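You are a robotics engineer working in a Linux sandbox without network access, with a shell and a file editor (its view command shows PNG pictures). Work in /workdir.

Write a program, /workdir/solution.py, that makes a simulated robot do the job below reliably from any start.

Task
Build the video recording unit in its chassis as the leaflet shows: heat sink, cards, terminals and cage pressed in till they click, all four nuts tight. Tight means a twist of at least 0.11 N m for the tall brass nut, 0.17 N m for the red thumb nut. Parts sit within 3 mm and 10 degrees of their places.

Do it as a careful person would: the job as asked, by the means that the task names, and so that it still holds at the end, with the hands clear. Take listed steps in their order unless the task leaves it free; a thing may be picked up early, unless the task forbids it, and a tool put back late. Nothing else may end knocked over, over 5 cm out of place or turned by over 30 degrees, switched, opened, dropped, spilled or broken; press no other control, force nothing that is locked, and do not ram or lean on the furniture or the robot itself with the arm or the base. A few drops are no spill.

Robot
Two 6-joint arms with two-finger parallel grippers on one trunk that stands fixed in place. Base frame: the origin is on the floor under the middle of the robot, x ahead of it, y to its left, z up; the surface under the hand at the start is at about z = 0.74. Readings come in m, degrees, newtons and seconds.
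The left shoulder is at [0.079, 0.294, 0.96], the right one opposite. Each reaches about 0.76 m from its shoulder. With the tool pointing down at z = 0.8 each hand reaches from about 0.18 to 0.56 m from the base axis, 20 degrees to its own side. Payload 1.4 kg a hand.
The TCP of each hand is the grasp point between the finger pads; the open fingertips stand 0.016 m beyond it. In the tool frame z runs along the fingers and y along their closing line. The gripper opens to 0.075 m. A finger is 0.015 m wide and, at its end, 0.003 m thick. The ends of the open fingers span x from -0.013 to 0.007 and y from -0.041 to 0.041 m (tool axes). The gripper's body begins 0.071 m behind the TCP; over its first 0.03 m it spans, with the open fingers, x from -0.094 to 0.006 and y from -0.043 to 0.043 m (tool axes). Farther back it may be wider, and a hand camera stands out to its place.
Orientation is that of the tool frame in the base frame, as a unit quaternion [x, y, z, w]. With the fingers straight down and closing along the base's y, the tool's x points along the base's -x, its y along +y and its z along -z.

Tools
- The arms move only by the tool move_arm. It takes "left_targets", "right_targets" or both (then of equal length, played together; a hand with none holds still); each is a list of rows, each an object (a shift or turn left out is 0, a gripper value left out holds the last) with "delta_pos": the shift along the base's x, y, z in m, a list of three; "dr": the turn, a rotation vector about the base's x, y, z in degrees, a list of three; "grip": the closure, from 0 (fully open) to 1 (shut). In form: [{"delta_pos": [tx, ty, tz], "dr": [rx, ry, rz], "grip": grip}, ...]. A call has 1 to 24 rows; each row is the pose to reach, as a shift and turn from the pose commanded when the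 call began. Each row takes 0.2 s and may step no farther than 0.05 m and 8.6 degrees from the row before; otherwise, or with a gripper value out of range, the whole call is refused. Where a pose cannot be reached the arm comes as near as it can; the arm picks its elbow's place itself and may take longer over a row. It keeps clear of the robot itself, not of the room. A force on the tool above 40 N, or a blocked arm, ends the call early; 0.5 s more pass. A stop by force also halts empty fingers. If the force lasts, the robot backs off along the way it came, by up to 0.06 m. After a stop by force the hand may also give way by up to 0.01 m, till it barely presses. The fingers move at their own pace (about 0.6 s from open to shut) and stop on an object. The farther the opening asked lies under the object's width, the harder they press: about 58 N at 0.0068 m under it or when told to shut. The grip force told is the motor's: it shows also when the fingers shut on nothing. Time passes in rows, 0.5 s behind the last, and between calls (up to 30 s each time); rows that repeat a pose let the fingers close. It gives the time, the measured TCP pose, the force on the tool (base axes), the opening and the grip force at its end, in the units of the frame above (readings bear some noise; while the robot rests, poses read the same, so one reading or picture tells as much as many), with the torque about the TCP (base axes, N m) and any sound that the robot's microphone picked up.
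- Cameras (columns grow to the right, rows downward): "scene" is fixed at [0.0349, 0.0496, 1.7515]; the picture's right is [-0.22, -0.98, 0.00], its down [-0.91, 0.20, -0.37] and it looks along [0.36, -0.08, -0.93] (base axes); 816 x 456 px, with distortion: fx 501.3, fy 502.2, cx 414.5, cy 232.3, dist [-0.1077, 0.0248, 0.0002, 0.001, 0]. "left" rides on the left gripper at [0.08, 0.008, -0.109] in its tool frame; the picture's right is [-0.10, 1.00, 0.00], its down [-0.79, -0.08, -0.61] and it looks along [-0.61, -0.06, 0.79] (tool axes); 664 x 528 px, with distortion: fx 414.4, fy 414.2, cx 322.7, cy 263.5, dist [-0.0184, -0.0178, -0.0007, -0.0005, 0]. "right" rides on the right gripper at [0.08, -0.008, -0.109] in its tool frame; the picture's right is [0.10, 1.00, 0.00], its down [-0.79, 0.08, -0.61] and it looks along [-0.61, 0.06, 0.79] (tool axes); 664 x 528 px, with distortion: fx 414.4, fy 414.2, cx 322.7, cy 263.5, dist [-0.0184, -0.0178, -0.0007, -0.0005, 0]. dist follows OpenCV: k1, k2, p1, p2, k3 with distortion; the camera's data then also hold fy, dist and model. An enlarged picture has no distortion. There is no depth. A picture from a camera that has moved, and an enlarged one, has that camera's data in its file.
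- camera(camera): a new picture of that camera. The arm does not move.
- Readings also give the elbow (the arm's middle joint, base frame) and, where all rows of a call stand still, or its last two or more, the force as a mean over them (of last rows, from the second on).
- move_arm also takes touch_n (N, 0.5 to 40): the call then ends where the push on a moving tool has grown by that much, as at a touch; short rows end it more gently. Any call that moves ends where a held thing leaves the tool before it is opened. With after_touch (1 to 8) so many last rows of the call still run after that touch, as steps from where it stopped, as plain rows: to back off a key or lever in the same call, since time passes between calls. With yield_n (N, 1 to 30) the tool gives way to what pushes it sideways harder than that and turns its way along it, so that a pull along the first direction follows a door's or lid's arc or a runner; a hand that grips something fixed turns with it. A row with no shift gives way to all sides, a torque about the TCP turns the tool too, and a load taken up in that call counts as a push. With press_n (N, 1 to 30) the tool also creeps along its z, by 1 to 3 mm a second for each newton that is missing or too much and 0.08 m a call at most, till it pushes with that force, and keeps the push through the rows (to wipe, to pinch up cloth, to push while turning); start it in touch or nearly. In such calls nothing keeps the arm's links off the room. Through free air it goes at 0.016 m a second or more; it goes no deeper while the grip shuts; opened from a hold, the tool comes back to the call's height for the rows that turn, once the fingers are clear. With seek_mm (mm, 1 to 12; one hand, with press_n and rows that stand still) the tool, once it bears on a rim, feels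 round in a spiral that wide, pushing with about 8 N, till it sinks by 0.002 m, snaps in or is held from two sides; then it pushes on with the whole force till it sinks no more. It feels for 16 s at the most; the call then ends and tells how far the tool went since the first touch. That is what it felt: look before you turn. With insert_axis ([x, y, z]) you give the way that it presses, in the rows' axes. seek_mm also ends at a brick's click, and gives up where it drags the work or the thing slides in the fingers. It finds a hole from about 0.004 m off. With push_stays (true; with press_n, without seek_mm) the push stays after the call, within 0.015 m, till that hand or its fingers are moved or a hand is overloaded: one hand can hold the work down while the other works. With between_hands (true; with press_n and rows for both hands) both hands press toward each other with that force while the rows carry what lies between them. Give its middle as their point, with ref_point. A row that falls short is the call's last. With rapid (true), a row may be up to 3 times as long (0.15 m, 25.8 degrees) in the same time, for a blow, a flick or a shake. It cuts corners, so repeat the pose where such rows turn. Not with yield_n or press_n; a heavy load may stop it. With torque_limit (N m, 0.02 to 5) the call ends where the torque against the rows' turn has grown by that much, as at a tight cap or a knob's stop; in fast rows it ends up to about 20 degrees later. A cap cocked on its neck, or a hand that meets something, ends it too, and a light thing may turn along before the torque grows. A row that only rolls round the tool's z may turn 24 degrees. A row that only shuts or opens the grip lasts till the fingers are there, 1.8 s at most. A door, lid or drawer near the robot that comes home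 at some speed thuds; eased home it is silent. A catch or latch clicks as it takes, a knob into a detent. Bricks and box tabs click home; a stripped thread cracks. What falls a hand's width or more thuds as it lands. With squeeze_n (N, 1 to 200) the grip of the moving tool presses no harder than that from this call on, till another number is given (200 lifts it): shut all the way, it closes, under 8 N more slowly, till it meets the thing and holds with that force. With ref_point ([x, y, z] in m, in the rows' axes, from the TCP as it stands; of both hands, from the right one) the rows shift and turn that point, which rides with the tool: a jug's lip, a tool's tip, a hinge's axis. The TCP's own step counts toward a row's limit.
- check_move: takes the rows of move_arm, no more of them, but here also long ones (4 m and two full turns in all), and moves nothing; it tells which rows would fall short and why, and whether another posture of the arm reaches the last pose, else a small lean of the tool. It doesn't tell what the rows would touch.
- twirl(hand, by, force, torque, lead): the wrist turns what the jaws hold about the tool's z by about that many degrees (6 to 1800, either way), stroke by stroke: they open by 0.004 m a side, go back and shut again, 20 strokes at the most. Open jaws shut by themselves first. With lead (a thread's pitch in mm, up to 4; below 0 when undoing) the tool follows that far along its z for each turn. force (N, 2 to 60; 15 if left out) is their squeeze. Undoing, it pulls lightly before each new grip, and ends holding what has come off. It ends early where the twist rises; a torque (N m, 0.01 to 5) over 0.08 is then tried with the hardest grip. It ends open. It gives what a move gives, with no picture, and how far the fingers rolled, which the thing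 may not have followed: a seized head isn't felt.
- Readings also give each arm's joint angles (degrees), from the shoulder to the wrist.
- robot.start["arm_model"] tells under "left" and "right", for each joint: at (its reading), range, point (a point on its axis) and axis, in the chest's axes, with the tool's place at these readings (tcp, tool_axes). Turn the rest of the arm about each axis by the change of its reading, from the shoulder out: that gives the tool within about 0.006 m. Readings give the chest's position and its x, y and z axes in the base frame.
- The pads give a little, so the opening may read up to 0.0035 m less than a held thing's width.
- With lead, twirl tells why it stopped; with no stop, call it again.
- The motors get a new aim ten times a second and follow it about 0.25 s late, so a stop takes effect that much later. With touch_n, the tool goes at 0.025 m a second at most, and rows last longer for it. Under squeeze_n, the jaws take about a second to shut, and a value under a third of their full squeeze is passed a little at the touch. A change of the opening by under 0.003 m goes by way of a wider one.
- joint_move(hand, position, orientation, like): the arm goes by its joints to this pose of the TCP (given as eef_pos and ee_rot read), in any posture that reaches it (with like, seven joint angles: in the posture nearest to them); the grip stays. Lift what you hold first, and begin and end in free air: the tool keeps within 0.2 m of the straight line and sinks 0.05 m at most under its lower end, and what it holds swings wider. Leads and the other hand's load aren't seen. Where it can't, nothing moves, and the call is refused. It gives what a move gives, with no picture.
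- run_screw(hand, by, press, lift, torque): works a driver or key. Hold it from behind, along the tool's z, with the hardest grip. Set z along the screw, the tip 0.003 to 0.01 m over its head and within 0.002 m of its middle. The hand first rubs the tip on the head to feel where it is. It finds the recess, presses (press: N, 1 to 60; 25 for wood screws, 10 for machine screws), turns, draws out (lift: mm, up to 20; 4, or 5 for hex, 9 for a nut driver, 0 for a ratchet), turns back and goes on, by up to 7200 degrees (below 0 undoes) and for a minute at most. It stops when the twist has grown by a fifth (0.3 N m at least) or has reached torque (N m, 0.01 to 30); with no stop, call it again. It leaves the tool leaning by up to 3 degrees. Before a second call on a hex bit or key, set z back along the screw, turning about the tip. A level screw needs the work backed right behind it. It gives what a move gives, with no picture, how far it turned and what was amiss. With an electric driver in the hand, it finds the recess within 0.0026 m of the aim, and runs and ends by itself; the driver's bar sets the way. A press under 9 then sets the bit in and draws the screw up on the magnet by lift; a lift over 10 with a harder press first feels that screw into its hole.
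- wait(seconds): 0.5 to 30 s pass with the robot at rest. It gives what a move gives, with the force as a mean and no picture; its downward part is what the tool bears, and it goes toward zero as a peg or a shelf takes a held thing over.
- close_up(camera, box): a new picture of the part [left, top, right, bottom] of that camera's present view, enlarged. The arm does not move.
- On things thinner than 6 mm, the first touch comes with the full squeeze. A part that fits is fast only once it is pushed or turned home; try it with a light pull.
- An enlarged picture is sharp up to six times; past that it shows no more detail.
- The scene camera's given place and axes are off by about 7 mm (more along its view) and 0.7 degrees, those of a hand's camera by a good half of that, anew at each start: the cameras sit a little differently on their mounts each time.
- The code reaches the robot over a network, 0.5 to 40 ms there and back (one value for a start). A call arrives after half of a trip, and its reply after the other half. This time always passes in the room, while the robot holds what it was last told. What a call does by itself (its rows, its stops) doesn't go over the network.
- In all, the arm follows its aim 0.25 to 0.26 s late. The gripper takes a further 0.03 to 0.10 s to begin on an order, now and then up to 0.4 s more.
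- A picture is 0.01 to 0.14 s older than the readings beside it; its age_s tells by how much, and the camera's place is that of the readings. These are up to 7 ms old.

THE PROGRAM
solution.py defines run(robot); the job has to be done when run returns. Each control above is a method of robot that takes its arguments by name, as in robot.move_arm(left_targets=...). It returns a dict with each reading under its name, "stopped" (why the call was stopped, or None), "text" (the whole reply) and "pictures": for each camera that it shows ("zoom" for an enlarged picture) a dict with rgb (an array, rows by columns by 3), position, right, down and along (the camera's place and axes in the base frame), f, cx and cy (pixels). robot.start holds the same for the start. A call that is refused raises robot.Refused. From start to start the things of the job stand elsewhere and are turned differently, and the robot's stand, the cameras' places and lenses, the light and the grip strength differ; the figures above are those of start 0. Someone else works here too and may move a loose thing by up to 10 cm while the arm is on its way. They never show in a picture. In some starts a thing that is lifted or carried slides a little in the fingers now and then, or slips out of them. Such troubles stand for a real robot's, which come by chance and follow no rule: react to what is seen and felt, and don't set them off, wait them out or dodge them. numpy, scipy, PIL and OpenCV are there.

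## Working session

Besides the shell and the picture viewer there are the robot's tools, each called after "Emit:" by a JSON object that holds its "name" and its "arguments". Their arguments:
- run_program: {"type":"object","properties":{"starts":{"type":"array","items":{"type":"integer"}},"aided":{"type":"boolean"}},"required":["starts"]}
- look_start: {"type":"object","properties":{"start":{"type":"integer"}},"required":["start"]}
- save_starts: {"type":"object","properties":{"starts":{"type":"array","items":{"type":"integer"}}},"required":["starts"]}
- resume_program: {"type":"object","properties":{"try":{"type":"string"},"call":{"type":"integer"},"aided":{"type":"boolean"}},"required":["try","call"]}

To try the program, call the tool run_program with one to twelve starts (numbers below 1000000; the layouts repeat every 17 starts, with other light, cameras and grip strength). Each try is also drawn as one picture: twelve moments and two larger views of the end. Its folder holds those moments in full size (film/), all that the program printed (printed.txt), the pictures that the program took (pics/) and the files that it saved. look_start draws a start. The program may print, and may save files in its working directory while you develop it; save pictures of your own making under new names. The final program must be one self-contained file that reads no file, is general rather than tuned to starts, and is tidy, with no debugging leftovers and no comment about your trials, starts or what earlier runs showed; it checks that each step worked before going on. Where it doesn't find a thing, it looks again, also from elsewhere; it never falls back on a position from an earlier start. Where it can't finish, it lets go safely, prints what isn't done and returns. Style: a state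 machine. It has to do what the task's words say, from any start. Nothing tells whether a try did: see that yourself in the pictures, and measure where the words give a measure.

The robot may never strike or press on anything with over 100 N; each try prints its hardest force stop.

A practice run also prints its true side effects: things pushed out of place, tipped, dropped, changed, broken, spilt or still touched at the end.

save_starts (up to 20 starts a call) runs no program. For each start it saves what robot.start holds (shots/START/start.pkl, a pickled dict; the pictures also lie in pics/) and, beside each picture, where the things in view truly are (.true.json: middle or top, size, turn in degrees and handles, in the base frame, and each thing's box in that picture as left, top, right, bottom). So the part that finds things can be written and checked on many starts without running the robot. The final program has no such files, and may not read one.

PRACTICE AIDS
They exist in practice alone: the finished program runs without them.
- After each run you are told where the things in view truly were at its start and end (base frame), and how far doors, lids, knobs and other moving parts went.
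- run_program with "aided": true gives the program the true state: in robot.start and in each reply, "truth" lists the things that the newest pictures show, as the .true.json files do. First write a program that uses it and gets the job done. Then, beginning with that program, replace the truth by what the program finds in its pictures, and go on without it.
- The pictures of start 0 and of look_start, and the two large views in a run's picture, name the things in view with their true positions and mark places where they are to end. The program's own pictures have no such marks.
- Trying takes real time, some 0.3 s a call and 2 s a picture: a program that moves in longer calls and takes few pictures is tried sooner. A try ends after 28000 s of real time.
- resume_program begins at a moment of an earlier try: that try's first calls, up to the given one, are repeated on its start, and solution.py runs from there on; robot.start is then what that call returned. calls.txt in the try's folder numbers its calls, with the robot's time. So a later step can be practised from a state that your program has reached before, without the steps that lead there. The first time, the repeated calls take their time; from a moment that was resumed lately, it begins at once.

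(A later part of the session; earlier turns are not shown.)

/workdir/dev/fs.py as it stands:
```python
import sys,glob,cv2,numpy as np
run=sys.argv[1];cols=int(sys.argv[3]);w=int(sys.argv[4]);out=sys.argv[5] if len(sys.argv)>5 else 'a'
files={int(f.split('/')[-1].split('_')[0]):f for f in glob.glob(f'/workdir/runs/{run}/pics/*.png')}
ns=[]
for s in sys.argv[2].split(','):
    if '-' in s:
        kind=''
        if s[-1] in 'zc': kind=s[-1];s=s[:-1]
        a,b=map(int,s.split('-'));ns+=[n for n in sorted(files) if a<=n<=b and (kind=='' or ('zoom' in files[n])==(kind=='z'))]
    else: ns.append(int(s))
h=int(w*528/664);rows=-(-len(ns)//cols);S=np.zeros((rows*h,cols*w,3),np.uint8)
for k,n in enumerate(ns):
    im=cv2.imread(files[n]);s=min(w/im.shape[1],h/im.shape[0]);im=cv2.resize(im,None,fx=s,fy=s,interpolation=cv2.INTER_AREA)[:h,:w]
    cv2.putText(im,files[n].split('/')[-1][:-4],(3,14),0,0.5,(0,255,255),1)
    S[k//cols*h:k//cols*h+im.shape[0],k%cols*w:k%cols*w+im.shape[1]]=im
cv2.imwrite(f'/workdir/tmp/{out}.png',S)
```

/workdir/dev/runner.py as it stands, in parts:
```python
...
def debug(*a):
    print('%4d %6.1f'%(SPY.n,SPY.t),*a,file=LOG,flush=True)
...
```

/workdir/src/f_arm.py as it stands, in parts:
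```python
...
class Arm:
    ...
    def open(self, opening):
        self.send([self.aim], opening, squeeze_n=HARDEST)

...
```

```bash
cd /workdir; cat src/f_arm.py; cat dev/log.sh
```

```text
# --------------------------------------------------------------------------------------------------------- arm

STIFFNESS = np.radians([80.0, 80, 80, 10, 10, 10]) * 1000
FRICTION = np.array([0.15, 0.46, 0.27, 0.22, 0.18, 0.22])
SCATTER = np.array([0.12, 0.2, 0.4, 0.35, 0.17, 0.17])
ROW_SHIFT, ROW_TURN, ROWS, HARDEST = 47.0, 8.2, 24, 200

# What is learnt of an arm: joint offsets, how three joints bend, the kit's shift and turn, the tool's shift and turn.
USUAL_BEND = (0.6, 0.0, 0.85)
ERROR_SPREAD = np.array([1, 1.5, 1.5, 3, 3, 4, 0.5, 0.4, 0.5, 15, 15, 8, 0.6, 0.6, 1, 0.7, 0.7, 0.7, 0.3, 0.3, 0.3])
KIT_NEAR = np.array([535.0, 0.0, 750.0])
UNEXPLAINED = np.diag(np.r_[0.7, 0.7, 0.7, 0.18, 0.18, 0.18] ** 2)


def difference(A, B):
    """The shift of the origin and the turn that lead from pose B to pose A."""
    return np.r_[A[:3, 3] - B[:3, 3], spin_of(A[:3, :3] @ B[:3, :3].T)]


def displaced(T, step):
    """The pose that differs from T by that much."""
    return pose(T[:3, 3] + step[:3], spin(step[3:]) @ T[:3, :3])


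class Trouble(Exception):
    """A step did not go as planned."""


class Calibration:
    """Where the tool truly is in the world for given joint readings, learnt from sightings of the kit."""

    def __init__(self, side, kit):
        self.side, self.sightings = side, []
        self.guess = np.r_[np.zeros(6), USUAL_BEND, kit[:3, 3] - KIT_NEAR, spin_of(kit), np.zeros(6)]
        self.errors, self.spread = self.guess, np.diag(ERROR_SPREAD ** 2)

    @staticmethod
    def frames(errors):
        return pose(KIT_NEAR + errors[9:12], spin(errors[12:15])), pose(errors[15:18], spin(errors[18:21]))

    @staticmethod
    def bend(q, errors):
        lever = np.sin(np.radians(np.cumsum(q[..., 1:4], -1)))
        extra = np.zeros(np.shape(q)) + errors[:6]
        extra[..., 1:4] += errors[6:9] * (lever - (0.5, 0.9, 0.3))
        return extra

    def tool(self, q, errors=None):
        errors = self.errors if errors is None else errors
        kit, tip = self.frames(errors)
        return inv(kit) @ chain(self.side, q + self.bend(q, errors))[0] @ tip

    def readings(self, T):
        """The joint readings at which the tool is at these world poses."""
        kit, tip = self.frames(self.errors)
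        true = joints(self.side, kit @ T @ inv(tip))
        q = true - self.bend(true - self.errors[:6], self.errors)
        q[..., 2] = np.where(true[..., 2] < STRAIGHTEST + 1, np.minimum(true[..., 2], q[..., 2]), q[..., 2])
        return q

    def rates(self, q):
        here = self.tool(q)
        return np.array([difference(self.tool(q, self.errors + d), here) for d in 0.1 * np.eye(len(self.errors))]).T / 0.1

    def doubt(self, q):
        """The covariance of the tool's pose."""
        J = self.rates(q)
        return J @ self.spread @ J.T + UNEXPLAINED

    def learn(self, q, T, info):
        """Takes in a sighting of the tool at T. One that disagrees with all the others counts for little."""
        noise = 4 * np.linalg.inv(info + trust(100, 30)) + UNEXPLAINED
        self.sightings = self.sightings[:12] + self.sightings[12:][-45:] + [[q, T, noise, None]]
        for _ in range(4 if len(self.sightings) < 6 else 1):
            for sighting in self.sightings:
                if len(self.sightings) < 6 or sighting[3] is None:
                    sighting[3] = self.rates(sighting[0])
            misses = np.array([difference(T, self.tool(q)) for q, T, _, _ in self.sightings])
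            noises, J = (np.array([sighting[k] for sighting in self.sightings]) for k in (2, 3))
            for again in range(4):
                JW = J.transpose(0, 2, 1) @ np.linalg.inv(noises)
                self.spread = np.linalg.inv(np.diag(ERROR_SPREAD ** -2) + (JW @ J).sum(0))
                step = self.spread @ ((self.guess - self.errors) / ERROR_SPREAD ** 2 + np.einsum("kij,kj->i", JW, misses))
                rest = (misses - J @ step)[..., None]
                odd = (rest * np.linalg.solve(noises - J @ self.spread @ J.transpose(0, 2, 1), rest)).sum((1, 2))
                if len(odd) < 4 or odd.max() < 35:
                    break
                noises[odd.argmax()] *= 30
            self.errors = self.errors + step


class Arm:
    """One arm. aim is the pose last commanded and read the pose last read, both in the base frame.
    The aim is reckoned so that the tool comes to it with its load; sag is what the load takes."""

    def __init__(self, robot, side, kit):
        self.robot, self.side = robot, side
        self.calibration = Calibration(side, kit)
        self.local = HERE
        self.note(robot.start)
        self.aim = self.read
        self.told_mount = inv(self.read) @ View(robot.start["pictures"][side]).told
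        self.mount = self.told_mount
        self.opening, self.load, self.anchor = WIDEST, None, None
        self.heard, self.whites, self.wary = "", [], 0.0
        self.sag, self.slipped = np.zeros(6), False

    def call(self, control, **arguments):
        reply = getattr(self.robot, control)(**arguments)
        self.heard += str(reply.get("heard") or "")
        return reply

    def note(self, reply):
        def value(name):
            return np.asarray(reply[f"{self.side}_{name}"], float)

        self.read = pose(1000 * value("eef_pos"), Rotation.from_quat(value("ee_rot")).as_matrix())
        self.q, self.width = joints(self.side, self.read), 1000 * float(value("width"))
        self.force, self.moment, self.squeeze = value("force"), value("moment"), float(value("gripper_force"))

    def steady(self):
        """Reads the pose anew till two readings agree."""
        for _ in range(3):
            before = self.read
            self.note(self.call("wait", seconds=0.5))
            if gap(before, self.read)[0] < 1.5:
                break
            debug("UNSTEADY", self.side, (self.q - joints(self.side, before)).round(1), difference(self.read, before).round(1))  #d

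    @property
    def T(self):
        """The tool's pose in the world."""
        return self.local @ self.calibration.tool(self.q)

    @property
    def kit(self):
        """The world's pose in the base frame."""
        return Calibration.frames(self.calibration.errors)[0]

    @property
    def known(self):
        return len(self.calibration.sightings) >= 3 and len(self.whites) > 0

    @property
    def white(self):
        """The shades in which the hand's camera shows the mat."""
        return np.median(self.whites, 0)

    def readings(self, T):
        return self.calibration.readings(inv(self.local) @ T)

    def reach(self, poses):
        """The leeway that the joints and the trunk leave at these world poses; negative where the arm cannot go."""
        q = self.readings(poses)
        spare = leeway(q)
        some = spare > 0
        if some.any():
            spare[some] = np.minimum(spare[some], 2 * (trunk_room(self.side, q[some]) - self.wary) - 2.5)
        return spare

    def shell(self):
        """The hand with what it holds."""
        hand = hand_shell(self.side, self.width)
        if self.load is None:
            return hand
        return np.vstack([hand, shell_of(apply(self.load.T, self.load.model.skin), 0)])

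    def cover(self):
        """What hides things from the hand's camera."""
        T = self.T
        return [(hand_cover(round(self.width * 2) / 2), T)] + ([(self.load.model, T @ self.load.T)] if self.load else [])

    def send(self, aims, openings=None, checked=True, **options):
        """Plays the aims as rows, each with its opening of the fingers. Tells whether they all ran.
        If checked, a surprising reading at their end is taken again."""
        openings = np.clip(np.broadcast_to(self.opening if openings is None else openings, len(aims)), 0, WIDEST)
        self.opening, lag = float(openings[-1]), difference(self.read, self.aim)
        for k in range(0, len(aims), ROWS):
            steps = [difference(T, self.aim) for T in aims[k:k + ROWS]]
            rows = [{"delta_pos": (s[:3] / 1000).tolist(), "dr": s[3:].tolist(), "grip": float(1 - opening / WIDEST)}
                    for s, opening in zip(steps, openings[k:])]
            reply = self.call("move_arm", **{self.side + "_targets": rows}, **options)
            self.note(reply)
            self.wary = min(self.wary + 3 * ("robot's body" in reply["text"]), 9)
            trace(self, aims[k:k + ROWS])  #d
            self.aim, self.slipped = aims[k:k + ROWS][-1], "left the tool" in reply["text"]
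            if reply["stopped"] or "out of reach" in reply["text"]:
                self.steady()
                self.aim, self.sag = self.read, self.sag * (not reply["stopped"])
                return False
        if checked and np.linalg.norm((difference(self.read, self.aim) - lag)[:3]) > 5:
            self.steady()
        return True

    def follow(self, legs):
        """Moves the aim straight in joint space through the postures of each leg, easing in and out of the legs."""
        aims, start = [], joints(self.side, self.aim)
        for leg in legs:
            corners = np.vstack([start, leg])
            fine = np.vstack([corners[:1]] + [np.linspace(a, b, 7)[1:] for a, b in zip(corners, corners[1:])])
            poses = [chain(self.side, q)[0] for q in fine]
            run = np.cumsum([0] + [max(d / ROW_SHIFT, a / ROW_TURN, 1e-6) for d, a in map(gap, poses, poses[1:])])
            size = run[-1] * 1.03
            count = int(np.ceil(size + min(size, 2) / 2))
            speeds = np.minimum(np.minimum(np.arange(count), np.arange(count)[::-1]) / 2 + 0.5, 1)
            marks = run[-1] * np.cumsum(speeds) / speeds.sum()
            aims += [chain(self.side, q)[0] for q in np.array([np.interp(marks, run, column) for column in fine.T]).T]
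            start = corners[-1]
        return self.send(aims + aims[-1:])

    def posture(self, T, force=(0, 0, 0), point=(0, 0, 0)):
        """The joint aims that hold the tool at T while a point of it pushes with a force (N)."""
        q = bent(self.readings(T), STRAIGHTEST)
        J = jacobian(self.side, q, apply(chain(self.side, q)[0], point))
        return q + np.degrees(J[:3]).T @ force / STIFFNESS

    def rows(self, postures, lead=1.0):
        """The aims that lead through joint aims, each joint led by that share of its friction."""
        postures, aims = np.array(postures), [self.aim]
        earlier = np.vstack([np.tile(self.q, (4, 1)), postures])[:len(postures)]
        for q in postures + lead * FRICTION * np.tanh((postures - earlier) / SCATTER):
            last, goal = aims[-1], chain(self.side, q)[0]
            count = int(max(np.divide(gap(last, goal), (ROW_SHIFT, ROW_TURN)))) + 1
            aims += [blend(last, goal, (k + 1) / count) for k in range(count)]
        return aims[1:]

    def steer(self, postures, lead=1.0, rest=1, checked=True):
        """Plays joint aims and then rests for some rows. Tells whether they all ran."""
        aims = self.rows(postures, lead)
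        return self.send(aims + aims[-1:] * rest, checked=checked)

    def glide(self, goals, step=6.0, point=(0, 0, 0), force=(0, 0, 0)):
        """Moves a point of the tool straight from pose to pose, by about step mm a row."""
        postures = []
        for start, goal in zip([self.T, *goals], goals):
            count = int(max(np.divide(gap(start, goal, point), (step, step)))) + 1
            postures += [self.posture(blend(start, goal, (k + 1) / count, point), force, point) for k in range(count)]
        if not self.steer(postures):
            raise Trouble("the arm was stopped")

    def miss(self, T, point=(0, 0, 0)):
        return apply(T, point) - apply(self.T, point)

    def shift_aim(self, miss):
        self.aim, self.sag = displaced(self.aim, miss), self.sag + miss * (self.load is not None)

    def learn_aim(self, T):
        """In free air, what the tool misses of a pose beyond its scatter is owed to the load or to a stop."""
        q = bent(self.readings(T), STRAIGHTEST)
        share = 0.95 - 0.85 * np.exp(-np.sum(((q - self.q) / SCATTER) ** 2) / 40)
        miss = share * difference(self.read, chain(self.side, q)[0])
        self.shift_aim(miss)
        return miss

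    def unload(self):
        self.shift_aim(-self.sag)
        self.load = None

    def settle(self, T, within=(1.5, 1.5, 2.5), tries=3, point=(0, 0, 0)):
        """Glides to a pose in free air, again till it is there."""
        learnt = np.zeros(6)
        for again in range(tries):
            before = self.miss(T, point)
            self.glide([T], 8.0, point)
            miss = self.miss(T, point)
            held_back = again and np.hypot(*miss[:2]) > max(9, 0.7 * np.hypot(*before[:2]), miss[2])
            if held_back or max(before[2], miss[2]) < -20:
                self.shift_aim(-learnt)
                raise Trouble("something is in the hand's way")
            learnt += self.learn_aim(T)
            debug(f"   settle {miss.round(1)} {gap(T, self.T)[1]:.1f}")  #d
            if (np.abs(miss) < within).all() and gap(T, self.T)[1] < 1.0:
                break

    def open(self, opening):
        self.send([self.aim], opening, squeeze_n=HARDEST)

    def close(self, force=HARDEST):
        self.send([self.aim], 0, squeeze_n=force)

    def frame_round(self, points, least=110):
        """The corners of the part of the camera's view that shows some world points."""
        q = apply(inv(self.T @ self.mount), points)
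        pixels = HAND_CENTRE + HAND_FOCUS * q[:, :2] / np.maximum(q[:, 2:], 1)
        half = HAND_SIZE / 2 * np.clip((np.ptp(pixels, axis=0) / HAND_SIZE).max(), least / HAND_SIZE[0], 1)
        middle = np.clip((pixels.min(0) + pixels.max(0)) / 2, half, HAND_SIZE - half)
        return np.r_[middle - half, middle + half].round().astype(int).tolist()

    def picture(self, points=None):
        """A picture of the hand's camera at rest, enlarged to these world points if any are given."""
        for again in range(3):
            if points is None:
                view = View(self.call("camera", camera=self.side)["pictures"][self.side])
            else:
                view = View(self.call("close_up", camera=self.side, box=self.frame_round(points))["pictures"]["zoom"])
            if gap(view.told, self.read @ self.told_mount)[0] < 1.3 + again:
                break
            debug("MOVED", self.side, difference(view.told, self.read @ self.told_mount).round(1))  #d
            self.steady()
        view.T = self.T @ self.mount
        return view
#!/bin/bash
# log.sh RUN [from] [to] [extra grep -v pattern]
grep -v -e lead -e register -e settle -e search -e sighting -e "  direct" -e slow -e "down: miss" -e "${4:-@@@}" /workdir/runs/$1/debug.txt | awk -v a=${2:-0} -v b=${3:-99999} '$1>=a && $1<=b' | sed -e 's/  */ /g' -e 's/\[ /[/g' -e 's/ \]/]/g' | cut -c1-${W:-230}
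```

```bash
cd /workdir; for s in 85 86 87 88 91 93 96 97 98 99 100 101; do echo "--- $s"; awk '$3=="=="{s=$4} s=="disk"' runs/030_start$s/debug.txt | grep -E "==|lowered|TROUBLE|plan [0-9]|seated" | sed -e 's/  */ /g' -e 's/\[ /[/g' | cut -c1-130 | awk '{$2=""; print}' | grep -v "== disk" | sed 's/lowered to 13.3/L/; s/TROUBLE in lower: the disk does not go in/FAIL/' | tr '\n' '|' | cut -c1-900; echo; done; W=170 dev/log.sh 030_start96 822 885
```

```text
--- 85
788  plan 1.8 right w15 lean 27>27 onto seat [-160. -157. 35.] > [0. -44. 9.]|816  L: [-2.6 0.4 17.9 -0.1 0.3 0.3]|838  seated 0.76 c0.90 s0.73 n214 off [0.1 0. -0.4 0.3 0.3 0.1]|838  plan 1.3 right w15 lean 24>24 onto seat [-160. -222. 35.] > [0. -76. 9.]|863  L: [0.7 0. 14.9 0.1 -0.3 -0.1]|875  seated 0.74 c0.90 s0.73 n220 off [0.1 0.2 -0.1 -0.1 0.2 0.2]|

--- 86
852  plan 6.6 left w15 lean 39>39 onto seat [-160. -157. 35.] > [0. -44. 9.]|875  L: [1.4 0.2 13.9 -0.2 -0.4 0.2]|888  seated 0.77 c0.87 s0.68 n210 off [0.9 0.1 -0.6 -0.1 -0.3 -0.1]|888  plan 6.8 right w15 lean 39>39 onto seat [-160. -222. 35.] > [0. -76. 9.]|924  L: [0.3 -0.1 10.4 0.1 0.1 -0.2]|938  seated 0.83 c0.89 s0.69 n199 off [0.3 -0.1 -0.1 -0.2 0.1 -0.2]|

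--- 87
979  plan 1.5 right w15 lean 24>24 onto seat [-160. -157. 35.] > [0. -44. 9.]|1001  L: [-0.3 0.3 15.7 -0.1 -0. 0.2]|1016  FAIL|1031  L: [0.6 -1. 15.8 -0.3 -0.2 -0. ]|1040  FAIL|1054  L: [3.2 0.4 15.9 0.1 -0.5 -0.1]|1075  seated 0.75 c0.89 s0.67 n208 off [1. -0.2 -0.3 -0.1 -0.6 -0.2]|1075  plan 1.3 right w15 lean 24>24 onto seat [-160. -222. 35.] > [0. -76. 9.]|1096  L: [1.2 -0.4 11.7 -0.1 -0. -0. ]|1110  seated 0.77 c0.89 s0.74 n221 off [-0.1 -0. -0.7 0. 0.1 0.3]|

--- 88
689  plan 0.6 left w15 lean 3>3 onto seat [-160. -157. 35.] > [0. -44. 9.]|709  L: [-0.1 -0.3 11.1 0. 0.1 -0.2]|720  seated 0.81 c0.90 s0.87 n257 off [-0.4 -0.5 -0.6 -0.5 0.3 -0.5]|720  plan 0.6 left w15 lean 9>9 onto seat [-160. -222. 35.] > [0. -76. 9.]|741  L: [-0.3 -0.2 14.9 0.1 0.1 -0.2]|751  seated 0.77 c0.89 s0.81 n272 off [-0.8 0.2 -0.6 0.2 0.5 -0.5]|

--- 91
727  plan 0.7 right w15 lean 15>15 onto seat [-160. -157. 35.] > [0. -44. 9.]|747  L: [-0.3 -0.4 11.8 -0.2 0.1 -0. ]|759  seated 0.81 c0.89 s0.79 n274 off [0.5 0.4 -1.2 0.5 -0.2 0.3]|759  plan 0.7 right w15 lean 12>12 onto seat [-160. -222. 35.] > [0. -76. 9.]|780  L: [-0.5 -0.3 15.6 -0.1 0. -0.1]|795  FAIL|806  L: [-2.9 -0.5 17.5 -0.3 0.3 -0. ]|827  seated 0.80 c0.89 s0.76 n274 off [0.7 0.8 -0.8 0.3 -0.4 0.4]|

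--- 93
961  plan 1.8 right w15 lean 27>27 onto seat [-160. -157. 35.] > [0. -44. 9.]|993  L: [0.4 0.1 13.7 0.1 -0.3 -0. ]|1005  seated 0.83 c0.90 s0.71 n209 off [0.3 0.4 -0.6 0.3 0. 0.1]|1005  plan 1.3 right w15 lean 24>24 onto seat [-160. -222. 35.] > [0. -76. 9.]|1021  L: [-0.5 -1.3 6.5 -0.1 0.5 0.2]|1033  seated 0.85 c0.90 s0.72 n260 off [0.5 0.3 -0.7 0.3 -0. 0.3]|

--- 96
787  plan 0.8 left w15 lean 18>18 onto seat [-160. -157. 35.] > [0. -44. 9.]|808  L: [0. 0.5 10.4 0.1 -0.1 0.2]|821  seated 0.78 c0.89 s0.76 n295 off [0.9 -0.8 -0.8 -0.8 -0.6 -0.3]|821  plan 1.3 left w15 lean 24>24 onto seat [-160. -222. 35.] > [0. -76. 9.]|837  L: [-2.6 -1.1 16.7 -0.2 0.3 -0.1]|846  FAIL|854  L: [-2.4 0.3 17. 0. 0.4 -0.2]|863  FAIL|870  L: [1. -0.8 12.6 -0.1 0.1 -0.1]|882  seated 0.63 c0.89 s0.74 n259 off [-0.5 -0.1 -0.7 0.3 0.9 -0. ]|

--- 97
767  plan 0.8 right w15 lean 18>18 onto seat [-160. -157. 35.] > [0. -44. 9.]|790  L: [-1.6 -1.7 17.2 -0.2 0.3 0. ]|799  FAIL|812  L: [1.1 0.2 16.1 0.3 -0.5 -0.1]|829  seated 0.80 c0.89 s0.75 n214 off [0.1 0.1 -0.1 0.2 0.1 0. ]|829  plan 0.7 right w15 lean 15>15 onto seat [-160. -222. 35.] > [0. -76. 9.]|849  L: [-0.1 -0.2 8.9 -0.1 0.1 -0.2]|862  seated 0.86 c0.90 s0.77 n229 off [0. -0.1 -0.2 -0.4 0.2 -0.2]|

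--- 98
797  plan 0.7 right w15 lean 12>12 onto seat [-160. -157. 35.] > [0. -44. 9.]|814  L: [-2.6 -0.4 6.1 -0.4 0.7 0. ]|827  seated 0.84 c0.89 s0.79 n296 off [-0.4 0. -0.4 -0.2 0.3 0.4]|827  plan 0.6 right w15 lean 6>6 onto seat [-160. -222. 35.] > [0. -76. 9.]|841  L: [-0.5 -0.5 8.5 -0.3 0.2 -0. ]|854  seated 0.85 c0.90 s0.86 n272 off [-0.5 -0.2 -0.6 0.1 0.3 0.3]|

--- 99
762  plan 1.0 right w15 lean 21>21 onto seat [-160. -157. 35.] > [0. -44. 9.]|777  TROUBLE in carry: the arm was stopped on its way|779  plan 1.0 right w15 lean 21>21 onto seat [-160. -222. 35.] > [0. -44. 9.]|802  L: [-3.2 -2.2 16. -0.2 0.7 0.1]|811  FAIL|828  L: [-0.6 -1.8 17.4 -0.1 -0.1 0. ]|849  seated 0.78 c0.88 s0.74 n237 off [0.8 0.2 -0.8 0.2 -0.2 0.2]|896  plan 1.2 right w15 lean 19>21 onto seat [-162. -159. 37.] > [0. -76. 9.]|921  L: [0.6 -0.1 14. -0.1 -0.3 0.2]|933  seated 0.73 c0.89 s0.72 n270 off [-0.4 0.4 -0.4 -0.4 0.4 0.2]|

--- 100
757  plan 0.7 right w15 lean 15>15 onto seat [-160. -157. 35.] > [0. -44. 9.]|779  L: [-1.4 -0.2 12. -0.1 0.2 0.2]|791  seated 0.76 c0.89 s0.76 n223 off [0.6 0.8 -0.1 0.2 0.2 -0.1]|791  plan 0.7 right w15 lean 12>12 onto seat [-160. -222. 35.] > [0. -76. 9.]|810  L: [-2.2 0.1 10.1 -0.1 0.2 0. ]|823  seated 0.79 c0.90 s0.81 n229 off [-0.6 -0. -0.4 -0.2 0.4 0.1]|

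--- 101
794  plan 1.3 right w15 lean 24>24 onto seat [-160. -157. 35.] > [0. -44. 9.]|819  L: [-2.8 -1.2 18.9 -0.2 0.5 0. ]|840  seated 0.88 c0.90 s0.74 n270 off [0.4 0.6 -0.6 0.8 0.3 0. ]|840  plan 1.0 right w15 lean 21>21 onto seat [-160. -222. 35.] > [0. -76. 9.]|860  L: [-0.2 -0.4 10.3 -0.1 0.2 0.1]|873  seated 0.83 c0.87 s0.71 n270 off [-0.4 0. -0.8 -0.3 0.4 0.4]|

 825 1351.0 true [-1.0, -43.2, 44.0] yaw -90.0 tilt 0 [9.0, 79.0]
 825 1351.0 true [-160.0, -222.2, 35.0] yaw -90.0 tilt 0 [0.0, 70.0]
 825 1351.0 seen 0.80 c0.89 s0.81 moved 1.3 0.5
 828 1356.6 at grip: miss [0.2 -0.7 0.7] 0.2 force [1. -0.3 0.7]
 829 1357.5 closed: width 14.7 of 15.0 squeeze 50.8 miss [0.1 -0.5 0.9]
 835 1363.9 true [-1.0, -43.2, 44.0] yaw -90.0 tilt 0 [9.0, 79.0]
 835 1363.9 true [-7.0, -77.2, 70.0] yaw -90.0 tilt 1 [34.0, 105.0]
 835 1363.9 held 0.77/0.78 e56/58 from anchor [-0.7 -0.1 1.6 0.8 -0.6 -0.4] 
 837 1368.2 lowered to 13.3: [-2.6 -1.1 16.7 -0.2 0.3 -0.1] 
 839 1369.9 push 2: off [-3. -1. 3.2] turn [-0.2 0.3 -0.] F [2.6 -2.3 2.6] w 14.7 
 841 1369.9 true [-1.0, -43.2, 44.0] yaw -90.0 tilt 0 [9.0, 79.0]
 841 1369.9 true [-6.0, -77.2, 63.0] yaw -90.0 tilt 1 [27.0, 98.0]
 841 1369.9 held 0.76/0.76 e56/56 from anchor [0.4 0.4 -0.2 0.3 0.3 -0.1] 
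 841 1369.9 seen at [-5.5 -1. 18.1 0.2 1. -0.1]
 843 1377.0 wiggle: off [-9.6 -0.7 -0.6] turn [-0.3 1.8 -0.4] 
 844 1377.8 push 2: off [-9.5 -0.5 4.] turn [-0.2 1.8 -0.4] F [-2. 1.7 1.7] w 14.7 
 846 1377.8 true [-1.0, -43.2, 44.0] yaw -90.0 tilt 0 [9.0, 79.0]
 846 1377.8 true [-9.0, -76.2, 62.0] yaw -91.0 tilt 1 [26.0, 98.0]
 846 1377.8 held 0.72/0.73 e58/55 from anchor [-0.7 0. 1.4 -0. -0.5 -0.4] 
 846 1377.8 seen at [-6.8 -0.1 16.5 0.1 1. 0.1]
 846 1377.8 TROUBLE in lower: the disk does not go in
 852 1384.1 true [-1.0, -43.2, 44.0] yaw -90.0 tilt 0 [9.0, 79.0]
 852 1384.1 true [-8.0, -78.2, 74.0] yaw -91.0 tilt 1 [37.0, 110.0]
 852 1384.1 held 0.71/0.73 e55/58 from anchor [-0.8 -0.1 1.6 -0.2 -0.5 -0.1] 
 854 1388.2 lowered to 13.3: [-2.4 0.3 17. 0. 0.4 -0.2] 
 856 1390.0 push 2: off [-3.5 -0.3 3.5] turn [0. 0.4 -0.3] F [2.1 -0.1 3.3] w 14.7 
 858 1390.0 true [-1.0, -43.2, 44.0] yaw -90.0 tilt 0 [9.0, 79.0]
 858 1390.0 true [-6.0, -77.2, 63.0] yaw -91.0 tilt 1 [27.0, 98.0]
 858 1390.0 held 0.70/0.72 e51/55 from anchor [-0.2 0.1 0.7 -0.1 -0. -0.1] 
 858 1390.0 seen at [-4.6 -0.8 17.4 -0.1 0.7 -0.4]
 860 1397.1 wiggle: off [-1.5 -0.8 -1.] turn [-0.2 0.4 0.] 
 861 1397.8 push 2: off [0.7 1. -0.6] turn [-0.1 -0. 0.1] F [5.4 -4.1 -0.3] w 14.7 
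 863 1397.8 true [-1.0, -43.2, 44.0] yaw -90.0 tilt 0 [9.0, 79.0]
 863 1397.8 true [-1.0, -76.2, 57.0] yaw -90.0 tilt 0 [22.0, 92.0]
 863 1397.8 held 0.71/0.72 e53/55 from anchor [-0.3 0. 1. -0.2 -0.2 -0.2] 
 863 1397.8 seen at [0.5 0.3 12. -0. -0.1 0.2]
 863 1397.8 TROUBLE in lower: the disk does not go in
 869 1404.0 true [-1.0, -43.2, 44.0] yaw -90.0 tilt 0 [9.0, 79.0]
 869 1404.0 true [-6.0, -76.2, 75.0] yaw -91.0 tilt 1 [39.0, 111.0]
 869 1404.0 held 0.76/0.76 e55/55 from anchor [-0.8 -0.1 1.6 0.7 -0.4 -0.2] 
 870 1407.1 lowered to 13.3: [1. -0.8 12.6 -0.1 0.1 -0.1] 
 873 1410.7 push 2: off [-1.3 -0.2 -1.2] turn [-0.2 0.1 -0.2] F [1.1 -0.3 -0.3] w 14.7 
 875 1410.7 true [-1.0, -43.2, 44.0] yaw -90.0 tilt 0 [9.0, 79.0]
 875 1410.7 true [-1.0, -76.2, 44.0] yaw -90.0 tilt 0 [9.0, 80.0]
 875 1410.7 held 0.74/0.76 e48/49 from anchor [-0.6 0. 1.3 0.2 -0.4 -0.4] 
 875 1410.7 seen at [0.7 -0. -1. 0.2 -0.1 0.2]
 882 1417.7 true [-1.0, -43.2, 44.0] yaw -90.0 tilt 0 [9.0, 79.0]
 882 1417.7 true [-1.0, -76.2, 44.0] yaw -90.0 tilt 0 [9.0, 79.0]
 882 1417.7 seated 0.63 c0.89 s0.74 n259 off [-0.5 -0.1 -0.7 0.3 0.9 -0.]
 882 1417.7 == lid [0. 0. 20.]
 882 1417.7 plan 8.1 right w28 lean 45>45 onto seat [7. -225. 41.] > [0. 0. 20.]
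```

```bash
cd /workdir; cat > tmp/dk.py <<'E'
import re,glob,sys,numpy as np
kind=sys.argv[1]
num=lambda s:np.array(list(map(float,re.findall(r'-?\d+\.?\d*',s))))
for f in sorted(glob.glob('runs/030_start*/debug.txt')+glob.glob('runs/029_start*/debug.txt')):
    step=None;tr=[];row=None
    for l in open(f):
        w=l.split()
        if len(w)<3: continue
        if w[2]=='==': step=w[3];place=num(l.split('[')[1]) if '[' in l else None
        if step!=kind: continue
        if w[2]=='plan' and w[3][0].isdigit(): pl=w[4][0]+w[7]
        if w[2]=='true':
            p=num(l.split('[')[1].split(']')[0])
            if abs(p[1]-place[1])<9 and abs(p[0]-place[0])<20: tr=p-place-(-1,0,35.3)
        if w[2]=='held': held=num(l.split('[')[1])[:3]
        if w[2]=='lowered': row='%s %-7s align true %s held %s | L %s'%(f[5:].split('/')[0].replace('start',''),pl,np.round(tr).astype(int),held,num(l.split('[')[1])[:3])
        if w[2]=='seen' and w[3]=='at' and row:
            e=num(l.split('[')[1])[:3];print(row,'| seen',e,'true',np.round(tr).astype(int),'held',held);row=None
E
python tmp/dk.py disk | sed -e 's/  */ /g' -e 's/\[ /[/g'
```

```text
029_68 r27>27 align true [-4 0 24] held [-0. -0.1 0.2] | L [-0.5 -0.6 16.6] | seen [-0.6 0.7 17.2] true [-3 1 19] held [-0.3 -0.1 0.3]
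029_68 r24>24 align true [-4 -5 29] held [-0.2 -0.2 0.3] | L [0.5 -1.3 7.7] | seen [1. -0.5 -0.9] true [-1 0 0] held [-0.6 -0.2 0.9]
029_69 r39>39 align true [0 1 30] held [-0.4 0.1 1.2] | L [1.2 0.4 11.7] | seen [0.8 0.2 -0.3] true [-1 1 0] held [-0.1 -0. 0.8]
029_69 l42>48 align true [-4 1 27] held [0.1 -0.1 0.8] | L [0.4 -0.4 11.5] | seen [0.8 0.3 -0.2] true [-1 1 0] held [0. -0.1 0.8]
029_70 r24>24 align true [0 1 26] held [-1.5 -0.1 3.5] | L [-0.8 -0.1 8.5] | seen [2. 0.4 -1.7] true [-1 1 0] held [-2.7 -0. 6.3]
029_70 r24>24 align true [-1 -1 25] held [-1.1 -0.2 3.7] | L [-0. -0.6 8.9] | seen [1.9 0.2 -1.5] true [-1 0 0] held [-2.9 -0.1 6. ]
029_71 l3>3 align true [-2 0 23] held [1.2 0.2 1.8] | L [-3.5 -0.5 8.9] | seen [-0.3 0.3 1.3] true [0 0 1] held [0.6 0.2 2.7]
029_71 l9>9 align true [-2 1 24] held [-0.1 0.3 -0.6] | L [-1.1 -0.1 9.4] | seen [0.7 0.3 -0.7] true [0 0 1] held [-0.3 -0. -0.2]
029_72 r18>18 align true [-2 0 23] held [-0.2 -0.1 0.6] | L [-2.4 0.1 17.9] | seen [-2.5 -0.7 18.2] true [-3 0 19] held [-0.3 -0.1 0.7]
029_72 r15>15 align true [-2 -1 24] held [-1.3 -0. 1.3] | L [-0.7 -0.5 7.9] | seen [1.1 -0. -0.4] true [0 0 1] held [-1.7 -0.2 0.7]
029_73 r18>18 align true [-3 0 23] held [1. -0.4 -0.6] | L [-1.5 -2.6 12.4] | seen [1.9 -0.4 -1.1] true [-1 1 1] held [-0.5 -0.1 1.6]
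029_73 r15>15 align true [-2 -1 25] held [-0.4 -0. 1.5] | L [-1. -0.8 7.1] | seen [1.3 0.4 -0.4] true [-1 1 1] held [-0.9 -0.2 1. ]
029_74 r15>15 align true [-2 1 28] held [0.1 -0.1 1. ] | L [-0. -0.3 8.8] | seen [1.9 0.4 -0.8] true [-1 1 1] held [-0.4 -0. 1.8]
029_74 r12>12 align true [0 0 27] held [-0.5 -0.2 1.9] | L [0.2 0.2 13.9] | seen [2.6 0.9 -2.1] true [-1 1 1] held [-0.5 0. 0.8]
029_75 r39>39 align true [-3 0 24] held [-1.1 -0.1 1. ] | L [1.4 -0.5 9.8] | seen [1.1 -0.1 -0.2] true [-1 0 0] held [-1. -0.1 0.8]
029_75 r36>36 align true [-3 2 30] held [-0.6 0.1 1.4] | L [-2.2 -0.6 17.5] | seen [-2.3 -0.7 18.1] true [-4 0 18] held [-0.4 -0. 1.1]
029_77 r30>30 align true [-3 -1 27] held [-0. -0. 1.4] | L [-0.5 -0.7 9.4] | seen [0.4 -0.5 -0.2] true [-1 0 1] held [-0.2 -0.2 1.1]
029_77 r24>24 align true [-2 -1 25] held [-0.5 -0.1 1.2] | L [0.6 -0.2 13.3] | seen [0.5 -0.5 -0. ] true [-1 0 0] held [-0.5 -0.2 1.1]
029_78 l21>21 align true [-4 2 22] held [-0.6 -0.1 1. ] | L [-1. -0.2 17.1] | seen [0.3 -0.4 16.6] true [-1 0 17] held [-0.6 -0.1 1. ]
029_78 r18>18 align true [-4 -2 24] held [0.8 -0.2 -0.4] | L [0.2 -0.8 8.5] | seen [2.1 -0.2 -1.6] true [-1 0 0] held [0.1 -0.1 0.8]
029_79 l18>18 align true [-4 0 25] held [-0.7 0. 0.9] | L [-2.6 0.3 16.8] | seen [-2.4 0.7 17.5] true [-3 0 19] held [-0.6 0. 0.7]
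029_79 l21>21 align true [-5 1 24] held [-0.2 0. -1.1] | L [-1. 0.1 16.1] | seen [-0.7 -0.4 16.7] true [-1 -1 17] held [-0.1 0.1 -1.3]
029_81 r12>12 align true [-2 0 26] held [0.7 -0.3 1.1] | L [-2. -1.7 9.5] | seen [2.6 -0.2 1.6] true [0 0 1] held [-0.6 -0.2 2.3]
029_81 r9>9 align true [-2 -1 29] held [-0.1 0. 0.4] | L [-0.1 0. 12.1] | seen [2.9 0.5 -2.1] true [0 1 1] held [0. -0.1 -1.5]
030_100 r15>15 align true [-2 1 24] held [0.9 -0.5 -0.8] | L [-1.4 -0.2 12. ] | seen [2.9 0.8 0.3] true [0 1 1] held [-0.5 -0.2 1.6]
030_100 r12>12 align true [-1 -1 26] held [0.3 -0.4 -0.5] | L [-2.2 0.1 10.1] | seen [1.7 0.5 -0.7] true [0 0 1] held [-0.6 -0.1 1.2]
030_101 r24>24 align true [-1 0 28] held [1.2 -0.3 3.6] | L [-2.8 -1.2 18.9] | seen [-4. -0.5 17.5] true [-3 0 18] held [1.3 -0.1 4. ]
030_101 r21>21 align true [-2 -1 27] held [-0.7 -0.1 0.9] | L [-0.2 -0.4 10.3] | seen [0.4 0.1 -1.2] true [0 0 0] held [-0.8 -0.1 1. ]
030_85 r27>27 align true [-2 0 27] held [-0.6 -0.2 0.3] | L [-2.6 0.4 17.9] | seen [-2.2 1.7 18.1] true [-4 2 19] held [-0.9 -0.1 0.6]
030_85 r24>24 align true [0 1 24] held [-0.6 -0.2 0.6] | L [0.7 0. 14.9] | seen [0.6 -0.4 -0. ] true [-1 1 0] held [-1.3 -0.2 0.7]
030_86 l39>39 align true [-5 -1 25] held [-0.8 -0.1 0.1] | L [1.4 0.2 13.9] | seen [1.5 -0. -0.1] true [-1 1 0] held [-0.7 -0.1 -0.1]
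030_86 r39>39 align true [-3 -1 24] held [1.2 -0.2 1.6] | L [0.3 -0.1 10.4] | seen [0.9 0.1 -0.2] true [0 1 0] held [1.2 -0.1 1.5]
030_87 r24>24 align true [-2 0 30] held [-1.6 -0.1 0.5] | L [-0.3 0.3 15.7] | seen [-1.4 0.3 13.2] true [-1 0 14] held [-2.7 -0. 0. ]
030_87 r24>24 align true [-3 0 24] held [-0.5 -0.1 0.1] | L [0.6 -1. 15.8] | seen [-2. -0.6 16.7] true [-3 -1 17] held [-0.3 -0. -0.2]
030_87 r24>24 align true [-4 -1 24] held [-0.4 -0.1 -0.2] | L [3.2 0.4 15.9] | seen [3.7 1. 16.5] true [1 0 17] held [-0.6 -0.1 -0.1]
030_87 r24>24 align true [-2 -2 22] held [-0.8 -0.1 1.7] | L [1.2 -0.4 11.7] | seen [1.4 -0.4 -0.7] true [-1 -1 0] held [-0.8 -0.1 1.7]
030_88 l3>3 align true [-2 1 26] held [-1.4 0. -0.3] | L [-0.1 -0.3 11.1] | seen [1.3 -0.2 -1.4] true [-1 1 0] held [-1.7 -0. 0.2]
030_88 l9>9 align true [-1 3 27] held [-2.2 0.1 -3. ] | L [-0.3 -0.2 14.9] | seen [-0.6 1.2 -0.9] true [-1 1 0] held [0.4 -0. -1. ]
030_91 r15>15 align true [-1 1 26] held [-0.3 -0.1 2. ] | L [-0.3 -0.4 11.8] | seen [1.7 -0.2 -1.2] true [-1 0 0] held [-0.9 -0.1 2.8]
030_91 r12>12 align true [-2 -2 25] held [-0.9 0. 1.4] | L [-0.5 -0.3 15.6] | seen [-0.7 -0.1 14.9] true [-2 0 17] held [-1. -0.1 1.1]
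030_91 r12>12 align true [-2 1 28] held [-0.7 -0.1 -0.1] | L [-2.9 -0.5 17.5] | seen [-1.9 -0. 17.7] true [-4 0 19] held [-1.1 -0.2 0.4]
030_93 r27>27 align true [-5 0 23] held [0.5 -0.1 1.7] | L [0.4 0.1 13.7] | seen [1.1 0.1 -0.7] true [-1 1 0] held [0.6 -0.1 1.7]
030_93 r24>24 align true [-3 -4 25] held [0.1 -0.3 1. ] | L [-0.5 -1.3 6.5] | seen [1.3 -0.1 -0.5] true [-1 0 0] held [-0.7 -0.2 2.2]
030_96 l18>18 align true [-3 2 29] held [-1.3 -0. 0.6] | L [0. 0.5 10.4] | seen [1.7 0.1 -1. ] true [0 1 0] held [-1.7 -0.1 1.3]
030_96 l24>24 align true [-6 -1 26] held [-0.7 -0.1 1.6] | L [-2.6 -1.1 16.7] | seen [-5.5 -1. 18.1] true [-5 -1 19] held [0.4 0.4 -0.2]
030_96 l24>24 align true [-7 -2 30] held [-0.8 -0.1 1.6] | L [-2.4 0.3 17. ] | seen [-4.6 -0.8 17.4] true [-5 -1 19] held [-0.2 0.1 0.7]
030_96 l24>24 align true [-5 0 31] held [-0.8 -0.1 1.6] | L [1. -0.8 12.6] | seen [0.7 -0. -1. ] true [0 0 0] held [-0.6 0. 1.3]
030_97 r18>18 align true [-2 0 23] held [-1.4 -0.2 0.4] | L [-1.6 -1.7 17.2] | seen [-2.1 -0.9 17.8] true [-3 0 19] held [-1.3 -0.2 0.2]
030_97 r18>18 align true [-2 2 27] held [-1.3 -0.1 0.3] | L [1.1 0.2 16.1] | seen [1.3 -0.4 11.7] true [-1 0 13] held [-1.4 -0.1 0.5]
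030_97 r15>15 align true [-1 1 25] held [-0.3 -0.2 0.4] | L [-0.1 -0.2 8.9] | seen [1. 0.2 -0.3] true [-1 1 0] held [-0.6 -0.1 1. ]
030_98 r12>12 align true [-2 1 26] held [0.6 -0.6 0.6] | L [-2.6 -0.4 6.1] | seen [1.3 -0.4 1.3] true [0 1 2] held [0.3 -0.1 2. ]
030_98 r6>6 align true [-2 -6 27] held [-0.7 -0.1 0.3] | L [-0.5 -0.5 8.5] | seen [0.4 -0.7 -1.4] true [0 0 0] held [-0.7 -0.1 0.3]
030_99 r21>21 align true [-2 0 27] held [-1.2 -0.1 1.5] | L [-3.2 -2.2 16. ] | seen [-5.1 -1. 17.5] true [-6 0 18] held [-0.6 -0.2 0.9]
030_99 r21>21 align true [-4 0 26] held [-1.1 -0.1 1.4] | L [-0.6 -1.8 17.4] | seen [-0.8 -0.8 17.6] true [-4 0 19] held [-1.2 -0.1 1.5]
030_99 r19>21 align true [0 0 29] held [-0.7 0. 0.6] | L [0.6 -0.1 14. ] | seen [3.3 1.4 0. ] true [-2 2 2] held [-0.9 0.1 -0.9]
```

```bash
cd /workdir; grep -n '"disk"' -A4 src/b_models.py | head -20; ls runs/031_start105/pics | grep png | sed 's/.png//' | sort -n | tr '\n' ' ' | sed 's/_left/L/g; s/_right/R/g; s/[0-9]*_zoom //g' | fold -w 200
```

```text
131:    "disk": Model([block((0, 0), (100, 15), (0, 70), "black")], paints=[block((0, 0), (94, 16), (3, 67), "label")]),
132-    "lid": lid_model(),
133-    "red nut": Model([barrel(at(0, 0, 0), 5.8, 5, "red"), barrel(at(0, 0, 5), 11.8, 9, "red")],
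134-                     [ring(at(0, 0, z), 2.85) for z in (0, 14)], 0.6)}
135-
000L 000R 000_scene 009L 011L 014L 023L 030L 036L 040L 044L 057L 060L 068L 078L 083L 094L 099L 108L 119L 125L 248L 254L 257L 260L 263L 275L 285L 294L 298L 306L 316L 320L 397L 400L 411L 417L 424L 427L 
435L 441L 454L 457L 461L 473L 488L 492L 495L 505L 509L 517L 529L 535L 540L 558L 568L 575L 580L 599L 610L 625L 635L 649L 659L 664L 671L 675L 684L 687L 692L 699L 702L 706L 709L 718L 722L 728L 739L 749L 
756L 763L 770L 773L 787L 791L 797L 805L 810L 814L 821L 830L 836L 842L 850L 856L 862L 868L 873L 880L 886L 892L 898L 906L 912L 918L 926L 932L 937L 944L 949L 956L 960L 970L 982L 986L 993L 1001L 1010R 101
2R 1014R 1016R 1028R 1036R 1043R 1051R 1058R 1068R 1079R 1092R 1104R 1110R 1116R 1122R 1131R 1135R 1140R 1144L 1156L 1161L 1168L 1175L 1179L 1189L 1192L 1197L 1207L 1217L 1221L 1294L 1298R 1301R 1304R
 1307R 1318R 1322R 1326R 1335R 1339R 1411R 
```

```bash
cd /workdir; python dev/fs.py 031_start105 787-1001c 7 215 a
```

```text
(no output)
```

View /workdir/tmp/a.png

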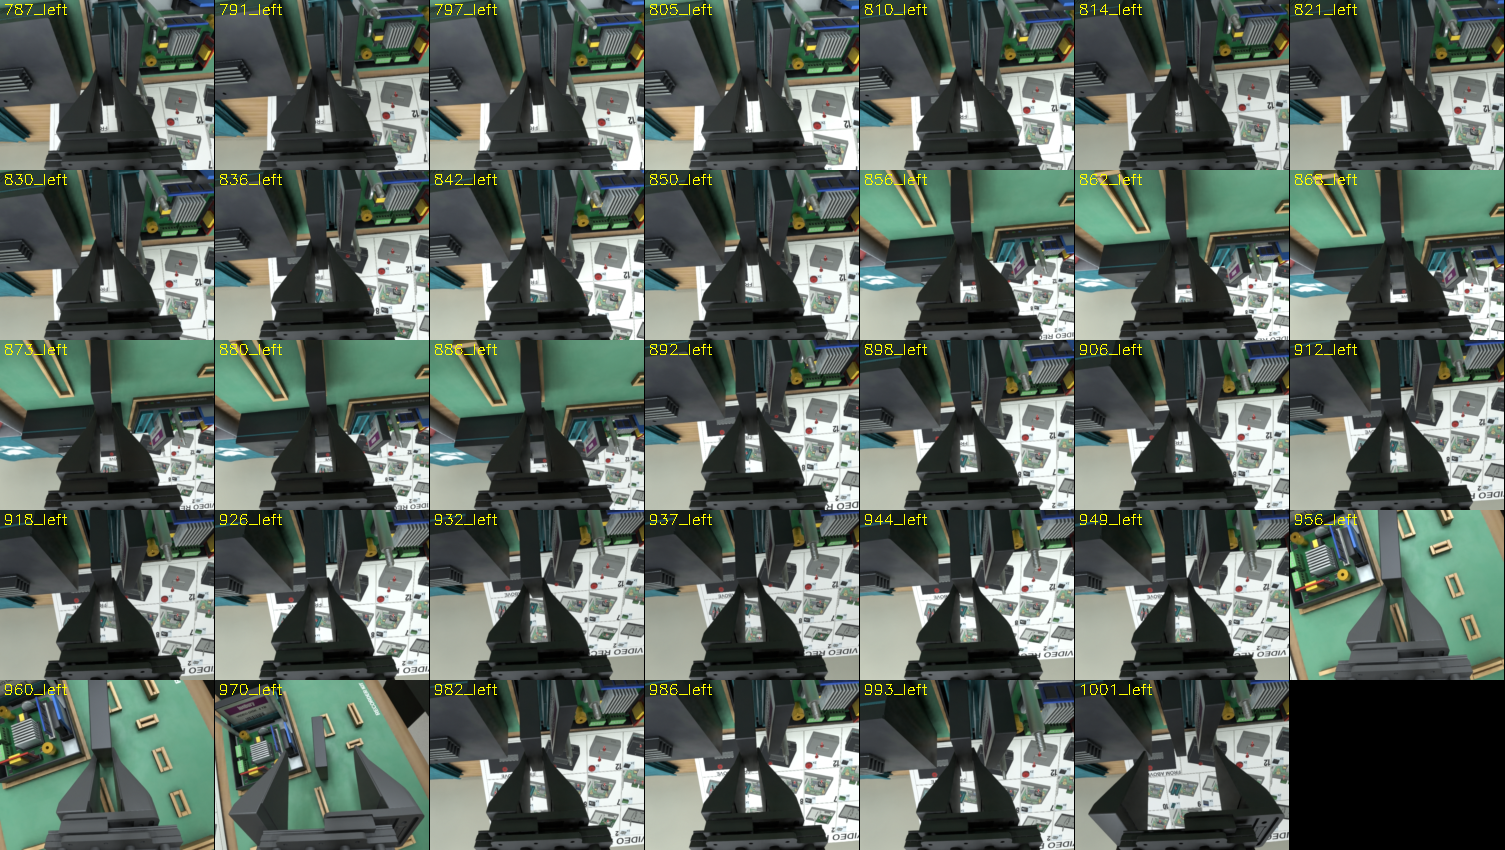

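```bash
cd /workdir; python dev/fs.py 031_start105 756,757,773,774,787,788,791,792,842,843,868,869,960,961,982,983 4 380 a
```

```text
(no output)
```

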